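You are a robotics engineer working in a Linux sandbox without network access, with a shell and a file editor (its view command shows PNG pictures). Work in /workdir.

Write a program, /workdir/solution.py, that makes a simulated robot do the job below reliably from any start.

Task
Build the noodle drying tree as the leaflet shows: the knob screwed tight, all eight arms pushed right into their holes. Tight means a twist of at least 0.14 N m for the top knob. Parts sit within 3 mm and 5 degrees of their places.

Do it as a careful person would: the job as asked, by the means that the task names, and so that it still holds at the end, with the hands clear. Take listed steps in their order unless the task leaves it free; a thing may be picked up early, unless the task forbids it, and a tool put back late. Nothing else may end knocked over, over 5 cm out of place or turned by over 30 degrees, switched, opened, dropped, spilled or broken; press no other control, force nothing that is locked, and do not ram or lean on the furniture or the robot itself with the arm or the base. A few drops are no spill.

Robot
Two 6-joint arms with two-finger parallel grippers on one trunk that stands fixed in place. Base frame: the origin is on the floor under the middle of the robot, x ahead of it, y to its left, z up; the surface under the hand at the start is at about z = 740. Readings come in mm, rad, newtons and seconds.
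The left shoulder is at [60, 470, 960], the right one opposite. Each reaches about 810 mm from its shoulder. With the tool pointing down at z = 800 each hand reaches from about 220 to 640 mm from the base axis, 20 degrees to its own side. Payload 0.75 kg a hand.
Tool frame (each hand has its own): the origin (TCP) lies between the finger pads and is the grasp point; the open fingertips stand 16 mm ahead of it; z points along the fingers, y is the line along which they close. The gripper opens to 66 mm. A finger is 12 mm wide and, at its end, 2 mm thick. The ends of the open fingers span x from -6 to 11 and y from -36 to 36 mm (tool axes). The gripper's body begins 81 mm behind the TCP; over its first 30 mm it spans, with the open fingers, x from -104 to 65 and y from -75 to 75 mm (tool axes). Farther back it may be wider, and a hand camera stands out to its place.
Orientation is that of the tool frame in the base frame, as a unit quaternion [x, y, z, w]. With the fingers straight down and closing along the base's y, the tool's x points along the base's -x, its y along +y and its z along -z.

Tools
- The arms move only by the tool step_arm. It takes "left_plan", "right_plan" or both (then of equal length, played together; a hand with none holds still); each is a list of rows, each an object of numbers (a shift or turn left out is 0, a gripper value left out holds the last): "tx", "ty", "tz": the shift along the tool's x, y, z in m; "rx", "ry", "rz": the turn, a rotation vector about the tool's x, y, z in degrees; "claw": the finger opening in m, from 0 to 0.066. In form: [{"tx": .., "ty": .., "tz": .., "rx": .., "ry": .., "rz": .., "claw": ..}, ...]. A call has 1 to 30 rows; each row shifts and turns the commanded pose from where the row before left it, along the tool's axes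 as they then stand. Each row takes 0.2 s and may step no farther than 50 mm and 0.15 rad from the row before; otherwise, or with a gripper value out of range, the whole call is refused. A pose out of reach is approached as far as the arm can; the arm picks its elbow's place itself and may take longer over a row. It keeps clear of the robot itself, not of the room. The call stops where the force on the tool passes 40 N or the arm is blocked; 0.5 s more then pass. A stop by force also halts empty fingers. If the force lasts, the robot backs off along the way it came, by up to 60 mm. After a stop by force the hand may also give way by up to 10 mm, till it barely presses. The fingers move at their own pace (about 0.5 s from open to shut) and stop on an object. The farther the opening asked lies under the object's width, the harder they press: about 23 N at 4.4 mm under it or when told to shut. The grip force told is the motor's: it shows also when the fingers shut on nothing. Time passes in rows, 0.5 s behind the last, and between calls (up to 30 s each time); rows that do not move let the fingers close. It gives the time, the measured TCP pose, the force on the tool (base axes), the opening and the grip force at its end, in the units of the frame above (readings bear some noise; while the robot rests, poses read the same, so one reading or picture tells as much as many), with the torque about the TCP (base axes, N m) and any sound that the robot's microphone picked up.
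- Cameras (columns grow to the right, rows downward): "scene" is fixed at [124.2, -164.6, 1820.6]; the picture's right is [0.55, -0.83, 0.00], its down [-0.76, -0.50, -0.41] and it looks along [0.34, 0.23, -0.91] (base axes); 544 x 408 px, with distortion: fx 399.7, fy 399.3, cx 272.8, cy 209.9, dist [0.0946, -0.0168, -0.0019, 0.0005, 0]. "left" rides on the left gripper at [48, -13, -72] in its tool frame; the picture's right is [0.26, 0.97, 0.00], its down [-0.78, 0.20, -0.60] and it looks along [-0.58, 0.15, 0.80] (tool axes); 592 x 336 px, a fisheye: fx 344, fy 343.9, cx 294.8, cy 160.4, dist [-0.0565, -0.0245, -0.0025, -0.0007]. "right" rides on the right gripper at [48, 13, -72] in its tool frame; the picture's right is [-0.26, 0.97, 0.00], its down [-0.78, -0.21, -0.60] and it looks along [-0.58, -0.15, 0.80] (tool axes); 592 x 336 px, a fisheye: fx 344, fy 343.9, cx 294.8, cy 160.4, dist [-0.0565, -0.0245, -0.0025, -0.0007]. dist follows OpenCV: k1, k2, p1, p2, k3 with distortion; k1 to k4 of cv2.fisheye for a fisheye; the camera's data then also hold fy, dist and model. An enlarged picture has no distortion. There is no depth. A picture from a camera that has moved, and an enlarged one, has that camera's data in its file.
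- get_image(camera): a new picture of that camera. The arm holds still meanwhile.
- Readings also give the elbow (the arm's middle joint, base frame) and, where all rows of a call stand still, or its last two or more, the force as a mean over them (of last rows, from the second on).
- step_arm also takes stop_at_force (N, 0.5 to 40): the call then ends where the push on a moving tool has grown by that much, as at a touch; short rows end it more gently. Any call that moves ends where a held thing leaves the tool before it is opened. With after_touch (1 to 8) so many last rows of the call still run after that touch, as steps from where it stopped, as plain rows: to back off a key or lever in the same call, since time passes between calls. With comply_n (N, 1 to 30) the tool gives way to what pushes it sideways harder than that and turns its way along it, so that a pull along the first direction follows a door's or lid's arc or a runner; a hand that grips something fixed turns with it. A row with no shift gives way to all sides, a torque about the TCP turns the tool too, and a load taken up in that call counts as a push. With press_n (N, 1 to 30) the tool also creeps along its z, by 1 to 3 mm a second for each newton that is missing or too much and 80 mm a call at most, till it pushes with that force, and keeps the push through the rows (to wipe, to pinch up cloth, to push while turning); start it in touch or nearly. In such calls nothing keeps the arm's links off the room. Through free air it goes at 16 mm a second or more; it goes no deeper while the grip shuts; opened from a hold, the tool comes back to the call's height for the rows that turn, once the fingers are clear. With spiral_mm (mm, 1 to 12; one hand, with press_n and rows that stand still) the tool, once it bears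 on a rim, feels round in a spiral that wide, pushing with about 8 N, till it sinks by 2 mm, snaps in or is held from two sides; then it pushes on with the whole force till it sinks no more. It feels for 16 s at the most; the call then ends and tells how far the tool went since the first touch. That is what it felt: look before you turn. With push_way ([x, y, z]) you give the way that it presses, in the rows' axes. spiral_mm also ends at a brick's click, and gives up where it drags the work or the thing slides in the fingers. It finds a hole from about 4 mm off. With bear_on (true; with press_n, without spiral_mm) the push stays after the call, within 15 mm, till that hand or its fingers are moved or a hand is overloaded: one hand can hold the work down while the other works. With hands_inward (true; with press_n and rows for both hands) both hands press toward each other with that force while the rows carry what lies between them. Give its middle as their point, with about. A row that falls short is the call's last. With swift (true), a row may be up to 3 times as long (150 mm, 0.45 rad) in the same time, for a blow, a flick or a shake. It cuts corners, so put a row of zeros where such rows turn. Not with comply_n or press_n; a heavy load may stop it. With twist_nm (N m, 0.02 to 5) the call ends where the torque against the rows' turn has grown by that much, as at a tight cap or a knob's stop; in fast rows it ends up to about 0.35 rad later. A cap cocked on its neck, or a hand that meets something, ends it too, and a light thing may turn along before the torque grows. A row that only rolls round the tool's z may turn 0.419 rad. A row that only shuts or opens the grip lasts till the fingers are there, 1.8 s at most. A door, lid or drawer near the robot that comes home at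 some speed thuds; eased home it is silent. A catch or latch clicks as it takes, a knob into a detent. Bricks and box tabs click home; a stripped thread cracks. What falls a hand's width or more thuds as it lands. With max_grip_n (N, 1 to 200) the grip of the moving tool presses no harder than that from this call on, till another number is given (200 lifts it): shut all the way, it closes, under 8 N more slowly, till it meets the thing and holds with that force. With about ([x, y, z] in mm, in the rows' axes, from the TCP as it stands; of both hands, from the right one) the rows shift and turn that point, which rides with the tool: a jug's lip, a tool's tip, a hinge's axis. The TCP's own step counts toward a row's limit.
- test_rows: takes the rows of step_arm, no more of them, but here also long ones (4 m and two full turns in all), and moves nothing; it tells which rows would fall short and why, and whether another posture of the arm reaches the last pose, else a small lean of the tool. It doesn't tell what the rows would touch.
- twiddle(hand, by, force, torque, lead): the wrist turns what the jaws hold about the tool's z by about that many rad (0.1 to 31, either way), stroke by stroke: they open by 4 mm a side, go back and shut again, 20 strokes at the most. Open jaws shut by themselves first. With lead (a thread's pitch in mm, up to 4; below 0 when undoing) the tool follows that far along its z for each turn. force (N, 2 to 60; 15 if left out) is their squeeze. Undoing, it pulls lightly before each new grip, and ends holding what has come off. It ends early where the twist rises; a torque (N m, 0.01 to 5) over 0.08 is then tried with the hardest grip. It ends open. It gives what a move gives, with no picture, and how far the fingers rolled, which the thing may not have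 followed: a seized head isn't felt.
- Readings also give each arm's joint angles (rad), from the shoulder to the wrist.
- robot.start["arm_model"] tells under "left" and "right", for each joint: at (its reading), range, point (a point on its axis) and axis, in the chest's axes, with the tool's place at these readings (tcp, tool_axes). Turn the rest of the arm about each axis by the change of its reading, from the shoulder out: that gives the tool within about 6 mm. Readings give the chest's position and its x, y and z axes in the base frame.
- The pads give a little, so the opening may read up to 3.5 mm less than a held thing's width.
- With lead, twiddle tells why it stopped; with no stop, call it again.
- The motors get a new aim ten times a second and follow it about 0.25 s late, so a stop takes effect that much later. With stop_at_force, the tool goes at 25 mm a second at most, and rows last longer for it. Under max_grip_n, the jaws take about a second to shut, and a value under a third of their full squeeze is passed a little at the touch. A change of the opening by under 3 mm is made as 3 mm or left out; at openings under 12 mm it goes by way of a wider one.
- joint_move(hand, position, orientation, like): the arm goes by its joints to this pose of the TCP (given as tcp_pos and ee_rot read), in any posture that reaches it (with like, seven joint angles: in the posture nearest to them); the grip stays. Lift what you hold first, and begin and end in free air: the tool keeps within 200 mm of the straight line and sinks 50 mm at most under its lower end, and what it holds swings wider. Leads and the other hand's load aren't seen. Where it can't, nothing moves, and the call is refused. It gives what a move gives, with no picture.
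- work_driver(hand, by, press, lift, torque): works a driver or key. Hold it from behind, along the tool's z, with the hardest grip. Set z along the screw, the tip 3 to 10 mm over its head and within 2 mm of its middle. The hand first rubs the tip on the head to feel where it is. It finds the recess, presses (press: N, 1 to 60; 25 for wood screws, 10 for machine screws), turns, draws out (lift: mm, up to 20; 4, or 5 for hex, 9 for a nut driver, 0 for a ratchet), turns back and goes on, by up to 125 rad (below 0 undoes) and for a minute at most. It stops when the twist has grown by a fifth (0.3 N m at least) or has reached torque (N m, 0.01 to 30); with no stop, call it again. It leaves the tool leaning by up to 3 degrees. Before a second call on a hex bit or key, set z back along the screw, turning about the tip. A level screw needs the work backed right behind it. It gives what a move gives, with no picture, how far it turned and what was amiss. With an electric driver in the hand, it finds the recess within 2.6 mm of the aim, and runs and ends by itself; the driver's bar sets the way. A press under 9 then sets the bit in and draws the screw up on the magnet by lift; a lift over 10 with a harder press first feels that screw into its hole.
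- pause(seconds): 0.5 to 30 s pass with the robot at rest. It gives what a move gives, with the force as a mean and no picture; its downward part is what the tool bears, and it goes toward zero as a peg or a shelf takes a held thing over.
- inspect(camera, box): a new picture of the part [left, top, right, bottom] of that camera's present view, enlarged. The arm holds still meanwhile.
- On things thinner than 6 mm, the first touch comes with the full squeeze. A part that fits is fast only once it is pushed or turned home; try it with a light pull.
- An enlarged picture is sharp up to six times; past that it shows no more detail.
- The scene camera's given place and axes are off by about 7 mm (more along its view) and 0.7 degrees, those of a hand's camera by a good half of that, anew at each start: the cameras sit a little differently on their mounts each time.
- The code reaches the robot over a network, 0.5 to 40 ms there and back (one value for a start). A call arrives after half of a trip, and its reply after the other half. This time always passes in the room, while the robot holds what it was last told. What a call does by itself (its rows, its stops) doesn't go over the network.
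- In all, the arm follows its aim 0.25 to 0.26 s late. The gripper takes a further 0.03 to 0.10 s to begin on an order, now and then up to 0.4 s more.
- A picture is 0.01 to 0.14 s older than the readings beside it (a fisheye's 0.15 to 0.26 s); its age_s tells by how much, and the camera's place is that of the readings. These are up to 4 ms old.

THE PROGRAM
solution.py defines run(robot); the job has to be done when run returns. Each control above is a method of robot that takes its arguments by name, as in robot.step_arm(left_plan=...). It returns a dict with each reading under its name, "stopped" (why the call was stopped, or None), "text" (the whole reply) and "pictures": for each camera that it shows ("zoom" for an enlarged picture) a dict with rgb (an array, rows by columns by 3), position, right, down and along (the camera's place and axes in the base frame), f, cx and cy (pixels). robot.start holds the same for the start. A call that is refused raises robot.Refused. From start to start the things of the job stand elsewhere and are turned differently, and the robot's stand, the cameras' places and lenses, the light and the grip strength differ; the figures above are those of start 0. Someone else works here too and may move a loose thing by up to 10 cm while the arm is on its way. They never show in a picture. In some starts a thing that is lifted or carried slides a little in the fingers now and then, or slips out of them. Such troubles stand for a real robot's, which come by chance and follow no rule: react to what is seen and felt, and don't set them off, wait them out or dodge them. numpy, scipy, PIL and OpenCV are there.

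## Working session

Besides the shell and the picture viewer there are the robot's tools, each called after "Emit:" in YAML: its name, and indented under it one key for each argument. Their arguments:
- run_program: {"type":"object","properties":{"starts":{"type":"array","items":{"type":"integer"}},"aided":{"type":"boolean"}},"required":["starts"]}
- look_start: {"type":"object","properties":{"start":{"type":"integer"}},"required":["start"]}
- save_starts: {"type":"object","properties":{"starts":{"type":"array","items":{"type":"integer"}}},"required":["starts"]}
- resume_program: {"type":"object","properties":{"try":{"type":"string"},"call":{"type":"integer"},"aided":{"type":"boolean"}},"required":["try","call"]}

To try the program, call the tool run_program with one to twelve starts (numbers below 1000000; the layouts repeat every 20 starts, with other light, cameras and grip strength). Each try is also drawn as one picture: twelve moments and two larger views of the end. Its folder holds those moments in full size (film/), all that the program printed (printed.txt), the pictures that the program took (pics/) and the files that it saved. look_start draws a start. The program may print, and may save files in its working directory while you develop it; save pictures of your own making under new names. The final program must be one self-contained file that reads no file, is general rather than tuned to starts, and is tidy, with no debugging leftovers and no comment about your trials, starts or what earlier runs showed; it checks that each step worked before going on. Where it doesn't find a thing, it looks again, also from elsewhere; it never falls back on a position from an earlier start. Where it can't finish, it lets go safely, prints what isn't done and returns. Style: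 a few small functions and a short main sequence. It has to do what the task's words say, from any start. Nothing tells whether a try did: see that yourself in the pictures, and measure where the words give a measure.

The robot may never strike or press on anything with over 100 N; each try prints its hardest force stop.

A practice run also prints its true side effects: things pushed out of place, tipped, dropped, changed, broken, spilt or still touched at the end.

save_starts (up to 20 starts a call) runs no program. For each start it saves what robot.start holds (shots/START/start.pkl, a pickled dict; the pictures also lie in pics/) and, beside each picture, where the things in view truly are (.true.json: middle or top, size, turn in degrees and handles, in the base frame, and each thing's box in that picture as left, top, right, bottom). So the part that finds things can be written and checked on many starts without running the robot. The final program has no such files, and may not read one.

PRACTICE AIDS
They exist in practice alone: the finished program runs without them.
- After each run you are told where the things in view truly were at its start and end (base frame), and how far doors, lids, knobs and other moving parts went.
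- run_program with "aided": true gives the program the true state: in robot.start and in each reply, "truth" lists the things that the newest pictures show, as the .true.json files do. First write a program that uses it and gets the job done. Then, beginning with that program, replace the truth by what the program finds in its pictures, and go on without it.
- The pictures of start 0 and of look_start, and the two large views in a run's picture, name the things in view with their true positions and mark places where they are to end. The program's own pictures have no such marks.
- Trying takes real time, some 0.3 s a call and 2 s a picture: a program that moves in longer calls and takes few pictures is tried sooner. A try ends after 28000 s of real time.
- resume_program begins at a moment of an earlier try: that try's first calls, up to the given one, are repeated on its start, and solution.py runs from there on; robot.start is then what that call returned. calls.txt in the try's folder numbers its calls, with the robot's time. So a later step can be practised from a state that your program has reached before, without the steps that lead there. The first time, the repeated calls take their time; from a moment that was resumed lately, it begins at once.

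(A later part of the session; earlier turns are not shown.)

```bash
cd /workdir; cat src/30_vision.py dev/a0.py
```

```text
# ---------------------------------------------------------------- pictures

class Lens:
    def __init__(self, picture):
        self.size = np.array(picture['rgb'].shape[1::-1])
        self.f = np.array([picture['f'], picture.get('fy', picture['f'])])
        self.c = np.array([picture['cx'], picture['cy']])
        self.model, self.dist = picture.get('model'), picture.get('dist')
        axes = np.column_stack([picture['right'], picture['down'], picture['along']])
        self.told = pose(picture['position'], Rotation.from_matrix(axes).as_matrix())

    def pixels(self, points):
        """Where points given in the camera's frame show."""
        x = points[..., :2] / np.maximum(points[..., 2:], 1e-3)
        r2, k = np.sum(x * x, -1, keepdims=True) + 1e-12, self.dist
        if self.model == 'fisheye':
            t = np.minimum(np.arctan(np.sqrt(r2)), 1.25)
            x = x * t * np.polyval([k[3], k[2], k[1], k[0], 1], t * t) / np.sqrt(r2)
        elif self.model == 'radial':
            r2, p = np.minimum(r2, 2.0), np.array([k[3], k[2]])
            x = x * (np.polyval([k[4], k[1], k[0], 1], r2) + 2 * (x @ p)[..., None]) + r2 * p
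        return x * self.f + self.c

    def rays(self, pixels):
        x = (np.asarray(pixels, float) - self.c) / self.f
        for _ in range(25):
            points = np.concatenate([x, np.ones_like(x[..., :1])], -1)
            x = x + (pixels - self.pixels(points)) / self.f
        return unit(points)

    def shows(self, pixels, margin=3):
        return np.all((pixels > margin) & (pixels < self.size - 1 - margin), -1)

    def window(self, points):
        """The box to enlarge for a look at points given in the camera's frame."""
        pixels = self.pixels(points)
        low, high = pixels.min(0), pixels.max(0)
        half = max((high - low).max() / 2, self.size[0] / 12)
        middle = np.clip((low + high) / 2, 12, self.size - 12)
        return [int(v) for v in np.r_[np.maximum(middle - half, 0), np.minimum(middle + half, self.size)]]


class View(Lens):
    """A picture; T is the best guess of its camera's pose, screens are the robot's parts in it."""

    def __init__(self, picture, T=None, screens=()):
        super().__init__(picture)
        self.picture, self.screens = picture, list(screens)
        self.T = self.told if T is None else T
        lab = cv2.cvtColor(picture['rgb'].astype(np.float32) / 255, cv2.COLOR_RGB2Lab)
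        self.lab = cv2.GaussianBlur(lab * np.float32([1, 1.5, 1.5]), (0, 0), 0.8)
        self.maps = None

    def shrunk(self, factor):
        size = np.round(self.size / factor).astype(int)
        f, c = self.f * size / self.size, (self.c + 0.5) * size / self.size - 0.5
        rgb = cv2.resize(self.picture['rgb'], size, interpolation=cv2.INTER_AREA)
        return View(dict(self.picture, rgb=rgb, f=f[0], fy=f[1], cx=c[0], cy=c[1]), self.T, self.screens)

    def on_level(self, pixels, z):
        way = self.rays(pixels) @ self.T[:3, :3].T
        return self.T[:3, 3] + way * (z - self.T[2, 3]) / way[..., 2:]

    def pixels_of(self, points):
        return self.pixels(apply(inv(self.T), points))

    def colours(self, pixels):
        return cv2.remap(self.lab, np.float32(pixels).reshape(1, -1, 2), None, cv2.INTER_LINEAR,
                         borderMode=cv2.BORDER_REPLICATE)[0]

    def edge_maps(self):
        """For twelve directions: how surely an edge with that normal runs near each pixel."""
        if self.maps is None:
            gx, gy = (cv2.Sobel(self.lab, cv2.CV_32F, *d) / 8 for d in ((1, 0), (0, 1)))
            xx, xy, yy = ((a * b).sum(2) for a, b in ((gx, gx), (gx, gy), (gy, gy)))
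            sure, angle = (xx + yy) / (xx + yy + 4), 0.5 * np.arctan2(2 * xy, xx - yy)
            maps = (sure * np.cos(angle - np.float32(k * np.pi / 12)) ** 12 for k in range(12))
            self.maps = np.array([cv2.GaussianBlur(m, (0, 0), 1.0) for m in maps])
        return self.maps

    def outline(self, shape, M, others=(), step=4.0):
        """The visible edge points of a shape at M (camera frame), their pixels and normals."""
        eye = inv(M)[:3, 3]
        points, ways = shape.outline(eye, step * max(norm(eye), 70) / self.f[0])
        seen = apply(M, points)
        keep = (seen[:, 2] > 15) & self.shows(self.pixels(seen))
        for other, N in [(shape, M), *others, *(self.screens if shape.solids else ())]:
            if other.solids and keep.any():
                N = inv(N)
                for solid in other.solids:
                    keep[keep] = ~solid.hides(N[:3, 3], apply(N, seen[keep]))
        pixels = self.pixels(seen[keep])
        along = unit(self.pixels(seen[keep] + 0.1 * ways[keep] @ M[:3, :3].T) - pixels + 1e-9)
        return points[keep], pixels, along[:, ::-1] * [1, -1]

    def edges_near(self, pixels, normals, reach):
        """The four strongest edges across each outline point: their offsets and how sure they are."""
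        steps = np.arange(-reach - 2, reach + 3.0)
        line = pixels[:, None] + normals[:, None] * steps[:, None]
        along = normals[:, None, ::-1] * [1, -1]
        profile = sum(cv2.remap(self.lab, np.float32(line + side * along), None, cv2.INTER_LINEAR,
                                borderMode=cv2.BORDER_REPLICATE) for side in (-1.5, 0, 1.5)) / 3
        slope = norm(profile[:, 2:] - profile[:, :-2]) / 2
        a, b, c = slope[:, :-2], slope[:, 1:-1], slope[:, 2:]
        peaks = np.where((b >= a) & (b > c), b, 0)
        offsets = steps[2:-2] + np.clip(0.5 * (a - c) / np.minimum(a - 2 * b + c, -1e-6), -0.5, 0.5)
        best = np.argsort(-peaks, 1)[:, :4]
        peaks = np.take_along_axis(peaks, best, 1)
        sure = peaks ** 2 / (peaks ** 2 + 1.2 ** 2) * np.sqrt(peaks / (peaks[:, :1] + 1e-6))
        return np.take_along_axis(offsets, best, 1), sure

    def best_shift(self, items, reach, others=()):
        """The shift, in pixels, that lays the outlines of (shape, M) items best on edges; and its score."""
        outlines = [self.outline(shape, M, [*items, *others]) for shape, M in items]
        pixels, normals = (np.vstack([o[k] for o in outlines]) for k in (1, 2))
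        if len(pixels) < 12:
            return np.zeros(2), 0.0
        maps, (width, height) = self.edge_maps(), self.size
        scores = np.zeros((2 * reach + 1, 2 * reach + 1), np.float32)
        kinds = np.round(bearing(normals.T) / np.pi * 12).astype(int) % 12
        for kind, (u, v) in zip(kinds, np.round(pixels).astype(int) - reach):
            u0, v0, u1, v1 = max(u, 0), max(v, 0), min(u + len(scores), width), min(v + len(scores), height)
            scores[v0 - v:v1 - v, u0 - u:u1 - u] += maps[kind, v0:v1, u0:u1]
        v, u = np.unravel_index(scores.argmax(), scores.shape)
        return np.array([u - reach, v - reach]), scores[v, u] / (len(pixels) + 6)


def fit(pairs, model, spread, reaches, x=None):
    """Fit parameters x, each known beforehand to its spread, so that outlines lie on edges.

    pairs holds (view, shape), and model(x) gives each shape's pose in its view's frame.
    Returns x and, for each pair, the share of its outline that found an edge and the outline's length.
    """
    spread = np.asarray(spread, float)
    x = np.zeros(len(spread)) if x is None else np.array(x, float)
    found, count = np.zeros(len(pairs)), np.zeros(len(pairs))
    for reach in reaches:
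        poses, seen = model(x), []
        for i, (view, shape) in enumerate(pairs):
            others = [(s, N) for k, ((v, s), N) in enumerate(zip(pairs, poses)) if v is view and k != i and shape.solids]
            points, pixels, normals = view.outline(shape, poses[i], others)
            if len(points):
                seen.append((i, points, pixels, normals, *view.edges_near(pixels, normals, reach)))
        if not seen:
            break
        offsets, sure = (np.vstack([s[k] for s in seen]) for k in (4, 5))
        slopes = []
        for step in np.diag(spread) * 1e-4:
            moved = model(x + step)
            slopes.append(np.concatenate([
                np.zeros(len(points)) if np.array_equal(moved[i], poses[i])
                else np.sum((pairs[i][0].pixels(apply(moved[i], points)) - pixels) * normals, 1) * 1e4
                for i, points, pixels, normals, _, _ in seen]))
        J, start = np.transpose(slopes), x
        for width in reach * np.array([0.6, 0.5, 0.4, 0.35, 0.3, 0.3]):
            miss = offsets - (J @ ((x - start) / spread))[:, None]
            likely = sure * np.exp(-0.5 * (miss / width) ** 2)
            weight = likely / (likely.sum(1, keepdims=True) + 0.15) / (2 * width ** 2)
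            x = x + spread * np.linalg.solve((J.T * weight.sum(1)) @ J + np.eye(len(x)),
                                             J.T @ (weight * miss).sum(1) - x / spread)
        owner = np.concatenate([np.full(len(s[1]), s[0]) for s in seen])
        count = np.bincount(owner, minlength=len(pairs))
        found = np.bincount(owner, likely.max(1), len(pairs)) / np.maximum(count, 1)
    return x, found, count

import pickle, time
np.set_printoptions(precision=2,suppress=True,linewidth=170)
def aimed(az, tilt, roll=0.0):
    az, tilt, roll = np.radians([az, tilt, roll])
    return yawed(az) @ turn([0, np.pi - tilt, 0]) @ yawed(roll)
def gap_to(A, B): return np.r_[B[:3, 3] - A[:3, 3], turn_of(B[:3, :3] @ A[:3, :3].T)]
class Arm:
    def __init__(self, robot, side, state):
        self.robot, self.side, self.state = robot, side, state
        m = robot.start['arm_model'][side]
        self.used = [j for j, (lo, hi) in enumerate(m['range']) if hi > lo]
        self.chest = pose(robot.start['chest position'], Rotation.from_matrix(np.transpose(robot.start['chest axes'])).as_matrix())
        self.chest = pose([0,0,960])
        self.at, self.range, self.point, axis = (np.array(m[k])[self.used] for k in ('at', 'range', 'point', 'axis'))
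        self.axis = unit(axis)
        self.home = pose(m['tcp'], Rotation.from_matrix(np.transpose(m['tool_axes'])).as_matrix())
        self.offset = np.zeros(6); self.mount=np.eye(4)
        self.aim = self.told(); self.q_aim=self.q
    def told(self): return pose(self.state[self.side + '_tcp_pos'], Rotation.from_quat(self.state[self.side + '_ee_rot']).as_matrix())
    def chain(self, q):
        T, P, A = self.chest, [], []
        for p, a, angle in zip(self.point, self.axis, q - self.at):
            P.append(T[:3, :3] @ p + T[:3, 3]); A.append(T[:3, :3] @ a)
            R = turn(a * angle); T = T @ pose(p - R @ p, R)
        T = T @ self.home
        return T, np.vstack([np.cross(A, T[:3, 3] - np.array(P)).T, np.transpose(A)])
    def fk(self, q): return self.chain(q)[0]
    def ik(self, T, q):
        w = np.array([1, 1, 1, 200, 200, 200.])
        for _ in range(60):
            F, J = self.chain(q); e = gap_to(F, T) * w; J = J * w[:, None]
            if np.abs(e).max() < 0.01: return q
            d = np.linalg.solve(J.T @ J + (1 + 0.05 * e @ e) * np.eye(6), J.T @ e)
            q = np.clip(q + d, self.range[:, 0] + 0.03, self.range[:, 1] - 0.03)
        return None
    @property
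    def q(self):
        q = np.array(self.state[self.side + '_joint angles'])[self.used]
        F, J = self.chain(q); w = 1 / np.array([.1, .1, .1, .002, .002, .002])
        J = J * w[:, None]
        return q + np.linalg.solve(J.T @ J + np.eye(6) / .001 ** 2, J.T @ (gap_to(F, self.told()) * w)) + self.offset
    @property
    def tcp(self): return self.fk(self.q)
    @property
    def gap(self): return self.state[self.side+'_finger_gap']
    @property
    def force(self): return np.array(self.state[self.side+'_ft_force'])
    def call(self, name, **kw):
        r = getattr(self.robot, name)(**kw); self.state.update(r); return r
    def play(self, qs, claw=None, **kw):
        rows = []
        for q in qs:
            T = self.fk(q - self.offset); D = inv(self.aim) @ T; self.aim = T; self.q_aim = q
            rows.append(dict(zip(('tx', 'ty', 'tz', 'rx', 'ry', 'rz'), map(float, np.r_[D[:3, 3] / 1000, np.degrees(turn_of(D[:3, :3]))]))))
        if claw is not None: rows[0]['claw'] = claw / 1000
        for i in range(0, len(rows), 30):
            r = self.call('step_arm', **{self.side + '_plan': rows[i:i + 30]}, **kw)
            if r['stopped']: print('STOP',r['text']); break
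        return r
    def count(self,qa,qb,step,rad=0.12):
        Ts=[self.fk(qa+(qb-qa)*s) for s in np.linspace(0,1,11)]
        e=np.array([gap_to(a,b) for a,b in zip(Ts,Ts[1:])])
        return int(np.ceil(max(1e-3,10*np.linalg.norm(e[:,:3],axis=1).max()/step,10*np.linalg.norm(e[:,3:],axis=1).max()/rad)))
    def swing(self,T,step=40,seed=None,**kw):
        qa=self.q_aim; qb=self.ik(T,qa if seed is None else seed)
        if qb is None: qb=self.ik(T,np.array([qa[0],0,1.6,0,1.,0]))
        if qb is None: qb=self.ik(T,np.array([qa[0],0,1.6,0,-1.,0]))
        assert qb is not None,('unreachable',T)
        n=self.count(qa,qb,step)
        return self.play([qa+(qb-qa)*(i+1)/n for i in range(n)],**kw)
    def line(self,T,step=30,rad=0.1,**kw):
        A=self.fk(self.q_aim); e=gap_to(A,T); q=self.q_aim; qs=[]
        n=int(np.ceil(max(1e-3,np.linalg.norm(e[:3])/step,np.linalg.norm(e[3:])/rad)))
        for i in range(1,n+1):
            q=self.ik(pose(A[:3,3]+e[:3]*i/n,turn(e[3:]*i/n)@A[:3,:3]),q); assert q is not None,'line'; qs.append(q)
        return self.play(qs,**kw)
    def grip(self,g): return self.play([self.q_aim],claw=g)
    def view(self,box=None,tag=''):
        r=self.call('get_image',camera=self.side) if box is None else self.call('inspect',camera=self.side,box=[int(b) for b in box])
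        pic=r['pictures'][self.side if box is None else 'zoom']
        v=View(pic); q=self.q; T=self.fk(q-self.offset)
        v.T=self.fk(q)@self.mount@inv(T)@v.told
        LOG.append(dict(pic=pic,T=v.T,side=self.side,tag=tag,q={a.side:a.q for a in ARMS},tcp={a.side:a.tcp for a in ARMS},gap={a.side:a.gap for a in ARMS},truth=r.get('truth'),cam=inv(T)@v.told))
        return v
LOG=[];ARMS=[]
def setup4(robot):
    st=dict(robot.start); L,R=Arm(robot,'left',st),Arm(robot,'right',st); ARMS[:]=[L,R]
    L.offset=np.radians([0.14,-0.17,0.28,-0.28,-0.71,0.99]); L.mount=twist(np.r_[-4.97,1.71,2.19,np.radians([-0.06,-0.28,-0.02])])
    R.offset=np.radians([-0.31,-1.17,1.64,1.94,-2.37,1.39]); R.mount=twist(np.r_[6.43,0.74,-5.07,np.radians([-0.3,-0.29,0.])])
    for a in (L,R): a.q_aim=a.q
    return L,R
def save(): pickle.dump(LOG,open('log.pkl','wb'))
def truth(a,name): return [t for t in a.state['truth'] if t['name']==name]
```

View /workdir/start0/pics/000_scene.png

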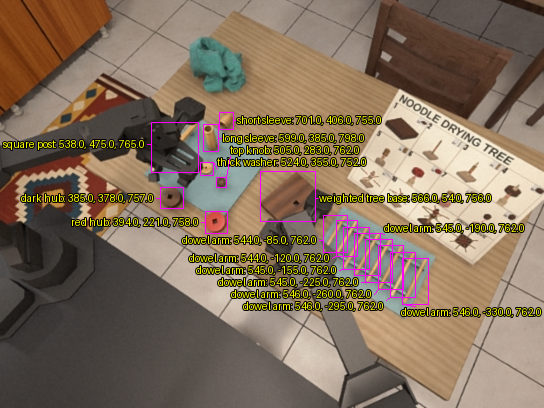

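```bash
cd /workdir; cat dev/cal1.py dev/cal2.py dev/e3.py dev/e4.py; sed -n '/^def draw/,$p' dev/v0.py; cat dev/mont.py; ls runs; ls runs/006_start4 runs/005_start4
```

```text
import sys,pickle; sys.path.insert(0,'dev')
from v0 import *
from mont import mont
np.set_printoptions(precision=1,suppress=True,linewidth=160)
def rod(l,r,c=1.5): return lathe([(-l/2,r-c),(-l/2+2*c,r),(l/2-2*c,r),(l/2,r-c)],rims=[(-l/2,r-c),(l/2,r-c)])
S={'weighted tree base':block(150,150,-8,16)+Shape(square(15.5,16)),
 'square post':block(14,14,-114.5,97.5),
 'long sleeve':lathe([(-50,15.5),(50,15.5)]),'short sleeve':lathe([(-20,15.5),(20,15.5)]),
 'dark hub':lathe([(-12,30),(12,30)])+Shape(square(14.8,12)),'red hub':lathe([(-12,30),(12,30)])+Shape(square(14.8,12)),
 'thick washer':lathe([(-4.5,20),(4.5,20)]),'dowel arm':rod(140,4.5),
 'mat':block(260,290,-4,4),'rack':block(200,290,-4,4)}
def world(truth):
    out=[]
    for t in truth:
        n=t['name']; a=np.radians(t['yaw'])
        if n not in S: continue
        c=np.array(t['centre'])
        if n=='dowel arm': c[2]=762.5; out.append((n,pose(c,yawed(a)@turn([0,np.pi/2,0]))))
        elif n=='square post':
            out.append((n,pose(c,yawed(a+np.pi/2)@turn([0,np.pi/2,0]))))
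            out.append(('mat',pose(c+yawed(a+np.pi/2)@[-3,-115,-21],yawed(a+np.pi/2))))
        elif t['tilt']==0:
            if n=='thick washer': c[2]=t['foot_top_z'][0]+4.5
            out.append((n,pose(c,yawed(a))))
    D=np.array([T[:3,3] for n,T in out if n=='dowel arm']); d=D[0]-D[-1]
    out.append(('rack',pose([*D.mean(0)[:2],744],yawed(np.arctan2(d[1],d[0])-np.pi/2))))
    return out
def coarse(v,items,R=50):
    uvs=[];ns=[]
    for s,M in items:
        P,uv,n=visible(v,s,M,items,6); uvs.append(uv);ns.append(n)
    uv=np.vstack(uvs).round().astype(int);n=np.vstack(ns)
    k=np.round(np.arctan2(n[:,1],n[:,0])/np.pi*12).astype(int)%12
    E=np.array([cv2.GaussianBlur(cv2.dilate(e*getattr(v,'mask',1),np.ones((3,3))),(0,0),1.5) for e in v.ridges()])
    E=np.pad(E,((0,0),(R,R),(R,R)),constant_values=0.1)
    sc=sum(E[kk,y:y+2*R+1,x:x+2*R+1] for kk,(x,y) in zip(k,uv))/len(uv)
    y,x=np.unravel_index(sc.argmax(),sc.shape)
    return np.array([x-R,y-R]),sc.max()
if __name__=='__main__':
  for run in sys.argv[1:]:
    d=pickle.load(open(f'runs/{run}/log.pkl','rb')); L=d['log']
    W=world(L[0]['truth'])
    vs=[View(L[i]['pic']) for i in (1,2,3)]
    T=vs[0].T
    sh,sc=coarse(vs[0],[(S[n],inv(T)@w) for n,w in W]); T=T@twist([0,0,0,sh[1]/vs[0].f[0],-sh[0]/vs[0].f[0],0])
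    pairs=[(v,S[n]) for v in vs for n,w in W]
    x,sup,_=fit(pairs,lambda x:[inv(T@twist(x))@w for v in vs for n,w in W],[10]*3+[.02]*3,(10,6,3,3))
    T=T@twist(x); print('scene cam err',T[:3,3]-vs[0].told[:3,3],np.degrees(turn_of(T[:3,:3]@vs[0].told[:3,:3].T)))
    def mv(w,y): return pose(w[:3,3]+[y[0],y[1],0],yawed(y[2])@w[:3,:3])
    def mdl(x):
        C=inv(T@twist(x[:6])); ws=[C@mv(w,x[6+3*i:9+3*i]) for i,(n,w) in enumerate(W)]; return ws*3
    x,sup,_=fit(pairs,mdl,[3]*3+[.003]*3+[.5,.5,.01]*len(W),(4,3,2))
    T=T@twist(x[:6]); W=[(n,mv(w,x[6+3*i:9+3*i])) for i,(n,w) in enumerate(W)]
    print(np.abs(x[6:].reshape(-1,3)[:,:2]).max())
    ims=[];out=[]
    for h in('left','right'):
        ls=[l for l in L if l['cam']==h and l['tag'] in('cal','rep')]
        med=np.percentile([l['pic']['rgb'].max(2) for l in ls],80,axis=0)
        mask=cv2.erode((med>90).astype(np.uint8),np.ones((9,9)))
        for l in ls:
            v=View(l['pic']); v.mask=mask.astype(np.float32)
            ins=v.inside
            v.inside=lambda uv,margin=3,ins=ins: ins(uv)&(mask[np.clip(uv[:,1].astype(int),0,335),np.clip(uv[:,0].astype(int),0,591)]>0)
            best=None
            for roll in(-.05,0,.05):
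                C=v.T@twist([0,0,0,0,0,roll])
                sh,sc=coarse(v,[(S[n],inv(C)@w) for n,w in W])
                if best is None or sc>best[0]: best=sc,C@twist([0,0,0,sh[1]/344,-sh[0]/344,0])
            C=best[1]
            x,sup,cov=fit([(v,S[n]) for n,w in W],lambda x:[inv(C@twist(x))@w for n,w in W],[20]*3+[.06]*3,(14,9,6,4,3,2))
            C=C@twist(x); st=l['state']
            E=inv(v.told)@C
            ims.append(draw(v,[(S[n],inv(C)@w) for n,w in W]))
            out.append(dict(h=h,tag=l['tag'],C=C,told=v.told,q=np.array(st[h+'_joint angles']),cov=cov,sup=np.median(sup[sup>0]),tcp=pose(st[h+'_tcp_pos'],Rotation.from_quat(st[h+'_ee_rot']).as_matrix()),F=st[h+'_ft_force'],M=st[h+'_moment']))
            if len(sys.argv)==2: print(h,l['tag'],out[-1]['q'][[0,1,3,4,5,6]],'dp',C[:3,3]-v.told[:3,3],'dr',np.degrees(turn_of(C[:3,:3]@v.told[:3,:3].T)),'%.2f'%out[-1]['sup'],np.sqrt(np.diag(cov))[:3].max().round(1))
    pickle.dump(dict(out=out,model=d['start']['arm_model'],W=W),open(f'runs/{run}/cal.pkl','wb'))
    mont(ims[0:76:13],3)
import sys,pickle; sys.path.insert(0,'dev')
from v0 import *
from scipy.optimize import least_squares
np.set_printoptions(precision=2,suppress=True,linewidth=170)
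J=[0,1,3,4,5,6]
def chain(m,q):
    T=pose([0,0,960]); P=[];A=[]
    for j,a in zip(J,q):
        p,ax=np.array(m['point'][j]),unit(np.array(m['axis'][j]))
        P.append(apply(T,p));A.append(T[:3,:3]@ax)
        R=turn(ax*(a-m['at'][j])); T=T@pose(p-R@p,R)
    return T@pose(m['tcp'],Rotation.from_matrix(np.array(m['tool_axes']).T).as_matrix()),np.array(P),np.array(A)
for run in sys.argv[1:]:
  d=pickle.load(open(f'runs/{run}/cal.pkl','rb'))
  for h in('left','right'):
    m=d['model'][h]; O=[o for o in d['out'] if o['h']==h and o['sup']>.45]
    e=np.array([np.r_[(inv(o['tcp'])@chain(m,o['q'][J])[0])[:3,3],np.degrees(turn_of((inv(o['tcp'])@chain(m,o['q'][J])[0])[:3,:3]))] for o in O])
    M=np.mean([inv(o['tcp'])@o['told'] for o in O],0); M[:3,:3]=Rotation.from_matrix(M[:3,:3]).as_matrix()
    print(run,h,len(O),'fk err',np.abs(e).max(0),'mount',M[:3,3])
    def feats(o):
        T,P,A=chain(m,o['q'][J]); g=np.array([0,0,-1.])
        com=[(P[1]+P[2])/2,(P[2]+P[4])/2,P[4]+.45*(T[:3,3]-P[4])]; ms=[.8,.7,.9]
        tau=np.zeros(6)
        for j in range(6):
            for c,mm,first in zip(com,ms,(1,3,5)):
                if j<=first: tau[j]+=A[j]@np.cross(c-P[j],g*mm*9.8)/1000
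        Jm=np.array([np.r_[np.cross(A[j],T[:3,3]-P[j])/1000,A[j]] for j in range(6)])
        return tau,Jm@np.r_[o['F'],o['M']],T
    Fs=[feats(o) for o in O]
    def res(x,mode):
        out=[]
        for o,(tau,fr,T0) in zip(O,Fs):
            dq=x[:6].copy()
            if mode>0: dq=dq+x[12:18]*tau
            if mode==2: dq=dq+x[18:24]*fr
            if mode==3: dq=dq+x[18:24]*(o['q'][J]-[.7,.3,1.5,0,1.4,0])
            T=chain(m,o['q'][J]+dq)[0]@inv(T0)@o['told']@inv(M)@twist(x[6:12])@M
            E=inv(o['C'])@T
            out.append(np.r_[E[:3,3],turn_of(E[:3,:3])*300])
        return np.r_[np.ravel(out),x[:6]/.1,x[6:9]/5,x[9:12]/.01,x[12:]/.05]
    for mode in(0,1,2,3):
        r=least_squares(res,np.zeros(24),args=(mode,),loss='soft_l1',x_scale=[.01]*6+[1]*3+[.01]*15); x=r.x
        e=r.fun[:-24].reshape(-1,6)
        print('  ',mode,'rms',(np.median(np.abs(e),0)*1.48*[1,1,1,.191,.191,.191]),'off',np.degrees(x[:6]),'mnt',x[6:9],np.degrees(x[9:12]))
        if mode: print('        sag',np.degrees(x[12:18]),'x',np.degrees(x[18:]))
def run(robot):
    x=X(robot)
    rng=np.random.default_rng(5)
    x.move('right',pose(tool(-30,0),[330,-640,1000]),quiet=True)
    x.move('left',pose(tool(30,0),[330,640,1000]),quiet=True)
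    x.snap('scene')
    p=x.log[-1]['pic']
    def pj(P):
        Xc=(np.array(P)-p['position'])@np.array([p['right'],p['down'],p['along']]).T
        return p['f']*Xc[:2]/Xc[2]+[p['cx'],p['cy']]
    for P in ([450,330,748],[470,30,748],[470,-250,748]):
        u,v=pj(P); w=190*p['f']/400
        x.snap('scene',[max(0,u-w/2),max(0,v-w*.375),min(544,u+w/2),min(408,v+w*.375)])
    for h,s in (('left',1),('right',-1)):
        for g in (66,45,25,10,0):
            x.move(h,pose(tool(0,0),[350,s*470,950]),claw=g,still=4,quiet=True); x.snap(h,tag='gap')
        x.move(h,x.cmd[h],claw=66,still=2,quiet=True)
        n=0
        while n<26:
            P=np.array([rng.uniform(400,520),(rng.uniform(0,380) if s>0 else rng.uniform(-330,80)),750])
            az0=np.degrees(np.arctan2(P[1]-s*470,P[0]-60))
            az=az0+rng.uniform(-45,45); tilt=rng.uniform(-25,30); roll=rng.choice([0,rng.uniform(-70,70)])
            R=tool(az,tilt,roll); al=R@np.array([-.58,.15*s,.8]); c=R@np.array([48,-13*s,-72])
            T=pose(R,P-al*rng.uniform(260,420)-c)
            W=T[:3,3]-200*R[:,2]; d=W-[60,s*470,960]
            if T[2,3]<900 or np.linalg.norm(d)>585 or np.hypot(*d[:2])<170 or d[0]<30: continue
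            n+=1
            x.move(h,T,quiet=True,still=1); x.snap(h,tag='cal')
            if n%4==0:
                for sg in (1,-1):
                    T2=T@pose(rv(sg*np.array([.06,.06,.06])),[0,0,0]); T2[:3,3]+=sg*np.array([10,10,10])
                    x.move(h,T2,quiet=True); x.move(h,T,quiet=True,still=1); x.snap(h,tag='rep')
        x.move(h,pose(tool(30*s,0),[330,s*640,1000]),quiet=True)
    x.save()
def run(robot):
    L,R=setup4(robot); rng=np.random.default_rng(0); data=[]
    R.swing(pose([330,-330,1000],aimed(20,0)))
    for T in (pose([340,60,980],aimed(-55,45)),pose([400,350,900],aimed(-20,0)),pose([340,60,900],aimed(-55,70))):
        L.swing(T); q0=L.q_aim.copy(); data.append((L.q_aim,L.q,L.force))
        d=np.zeros(6)
        for i in range(36):
            if i%6==0: s=rng.choice([-1,1],6) if i==0 else -s
            d=d+s*np.radians([.2,.5,.4,.4,.4,.4])*rng.uniform(.3,1.5,6)
            L.play([q0+d]); data.append((L.q_aim,L.q,L.force))
    pickle.dump(data,open('fric.pkl','wb'))
    R.swing(pose([260,-130,960],aimed(60,45)))
    for roll in (0,60,120,170,-60,-120):
        L.swing(pose([370,60,930],aimed(-50,0,roll)),claw=66 if roll>=0 else 20); R.view(tag='grip'); R.view([130,0,460,200],tag='grip')
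    L.swing(pose([370,60,930],aimed(-50,0,0)),claw=0)
    L.swing(pose([475,81,850],aimed(-45,15,0)))
    L.line(pose([475,81,790],aimed(-45,15,0)),step=10); print(L.tcp[:3,3],L.force); R.view()
    L.line(pose([477,79,774],aimed(-45,15,0)),step=5); print(L.tcp[:3,3],L.force); R.view()
    L.line(pose([477,79,850],aimed(-45,15,0)))
    L.swing(pose([475+100,81+10,850],aimed(-35,30,0)))
    L.line(pose([475+100,81+10,768],aimed(-35,30,0)),step=10)
    for i in range(12):
        L.line(pose([575-i*10-10,91,768],aimed(-35,30,0)),step=5); print(L.tcp[:3,3],L.force,truth(L,'weighted tree base')); 
        if i%4==0: robot.get_image(camera='scene')
    L.line(pose([470,91,880],aimed(-35,30,0)))
    save()
def draw(view, items, scale=1, color=(0,255,0)):
    im = cv2.resize(view.rgb[:, :, ::-1].copy(), None, fx=scale, fy=scale, interpolation=cv2.INTER_CUBIC)
    for s, M in items:
        P, uv, n = visible(view, s, M, items, 5.0/scale)
        for u in (uv + 0.5) * scale - 0.5: im[int(round(u[1])), int(round(u[0]))] = color; cv2.circle(im, tuple((u*16).round().astype(int)), 10, color, -1, cv2.LINE_AA, 4)
    return im
import cv2,glob,numpy as np,sys
def mont(files,cols=3,out='/tmp/a.png',w=592,label=True):
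    im=[]
    for f in files:
        a=cv2.imread(f) if isinstance(f,str) else f
        s=w/a.shape[1]; a=cv2.resize(a,None,fx=s,fy=s,interpolation=cv2.INTER_AREA if s<1 else cv2.INTER_CUBIC)
        if label and isinstance(f,str): cv2.putText(a,f.split('/')[-1][:-4],(4,14),0,0.45,(0,255,255),1)
        im.append(a)
    rows=[]
    for i in range(0,len(im),cols):
        r=im[i:i+cols]; h=max(a.shape[0] for a in r)
        r=[np.pad(a,((0,h-a.shape[0]),(0,w-a.shape[1]),(0,0))) for a in r]
        r+= [np.zeros((h,w,3),np.uint8)]*(cols-len(r)); rows.append(np.hstack(r))
    cv2.imwrite(out,np.vstack(rows))
if __name__=='__main__':
    mont(sys.argv[3:],int(sys.argv[1]),w=int(sys.argv[2]))
002_start1
003_start4
004_start4
005_start4
006_start13
006_start4
006_start5
007_start4
runs/005_start4:
calls.txt
film
film.png
log.pkl
pics
printed.txt
solution.py

runs/006_start4:
cal.pkl
calls.txt
film
film.png
log.pkl
pics
printed.txt
solution.py
```

```bash
cd /workdir; ls runs/005_start4/pics | head -50; python3 dev/mont.py 4 400 $(ls runs/005_start4/pics/*.png | head -16)
```

```text
000_left.json
000_left.png
000_right.json
000_right.png
000_scene.json
000_scene.png
006_left.json
006_left.png
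007_zoom.json
007_zoom.png
011_left.json
011_left.png
012_zoom.json
012_zoom.png
017_left.json
017_left.png
018_zoom.json
018_zoom.png
022_left.json
022_left.png
023_zoom.json
023_zoom.png
028_left.json
028_left.png
029_zoom.json
029_zoom.png
034_left.json
034_left.png
035_zoom.json
035_zoom.png
039_left.json
039_left.png
040_zoom.json
040_zoom.png
045_left.json
045_left.png
046_zoom.json
046_zoom.png
051_left.json
051_left.png
052_zoom.json
052_zoom.png
056_left.json
056_left.png
057_zoom.json
057_zoom.png
063_right.json
063_right.png
064_zoom.json
064_zoom.png
```

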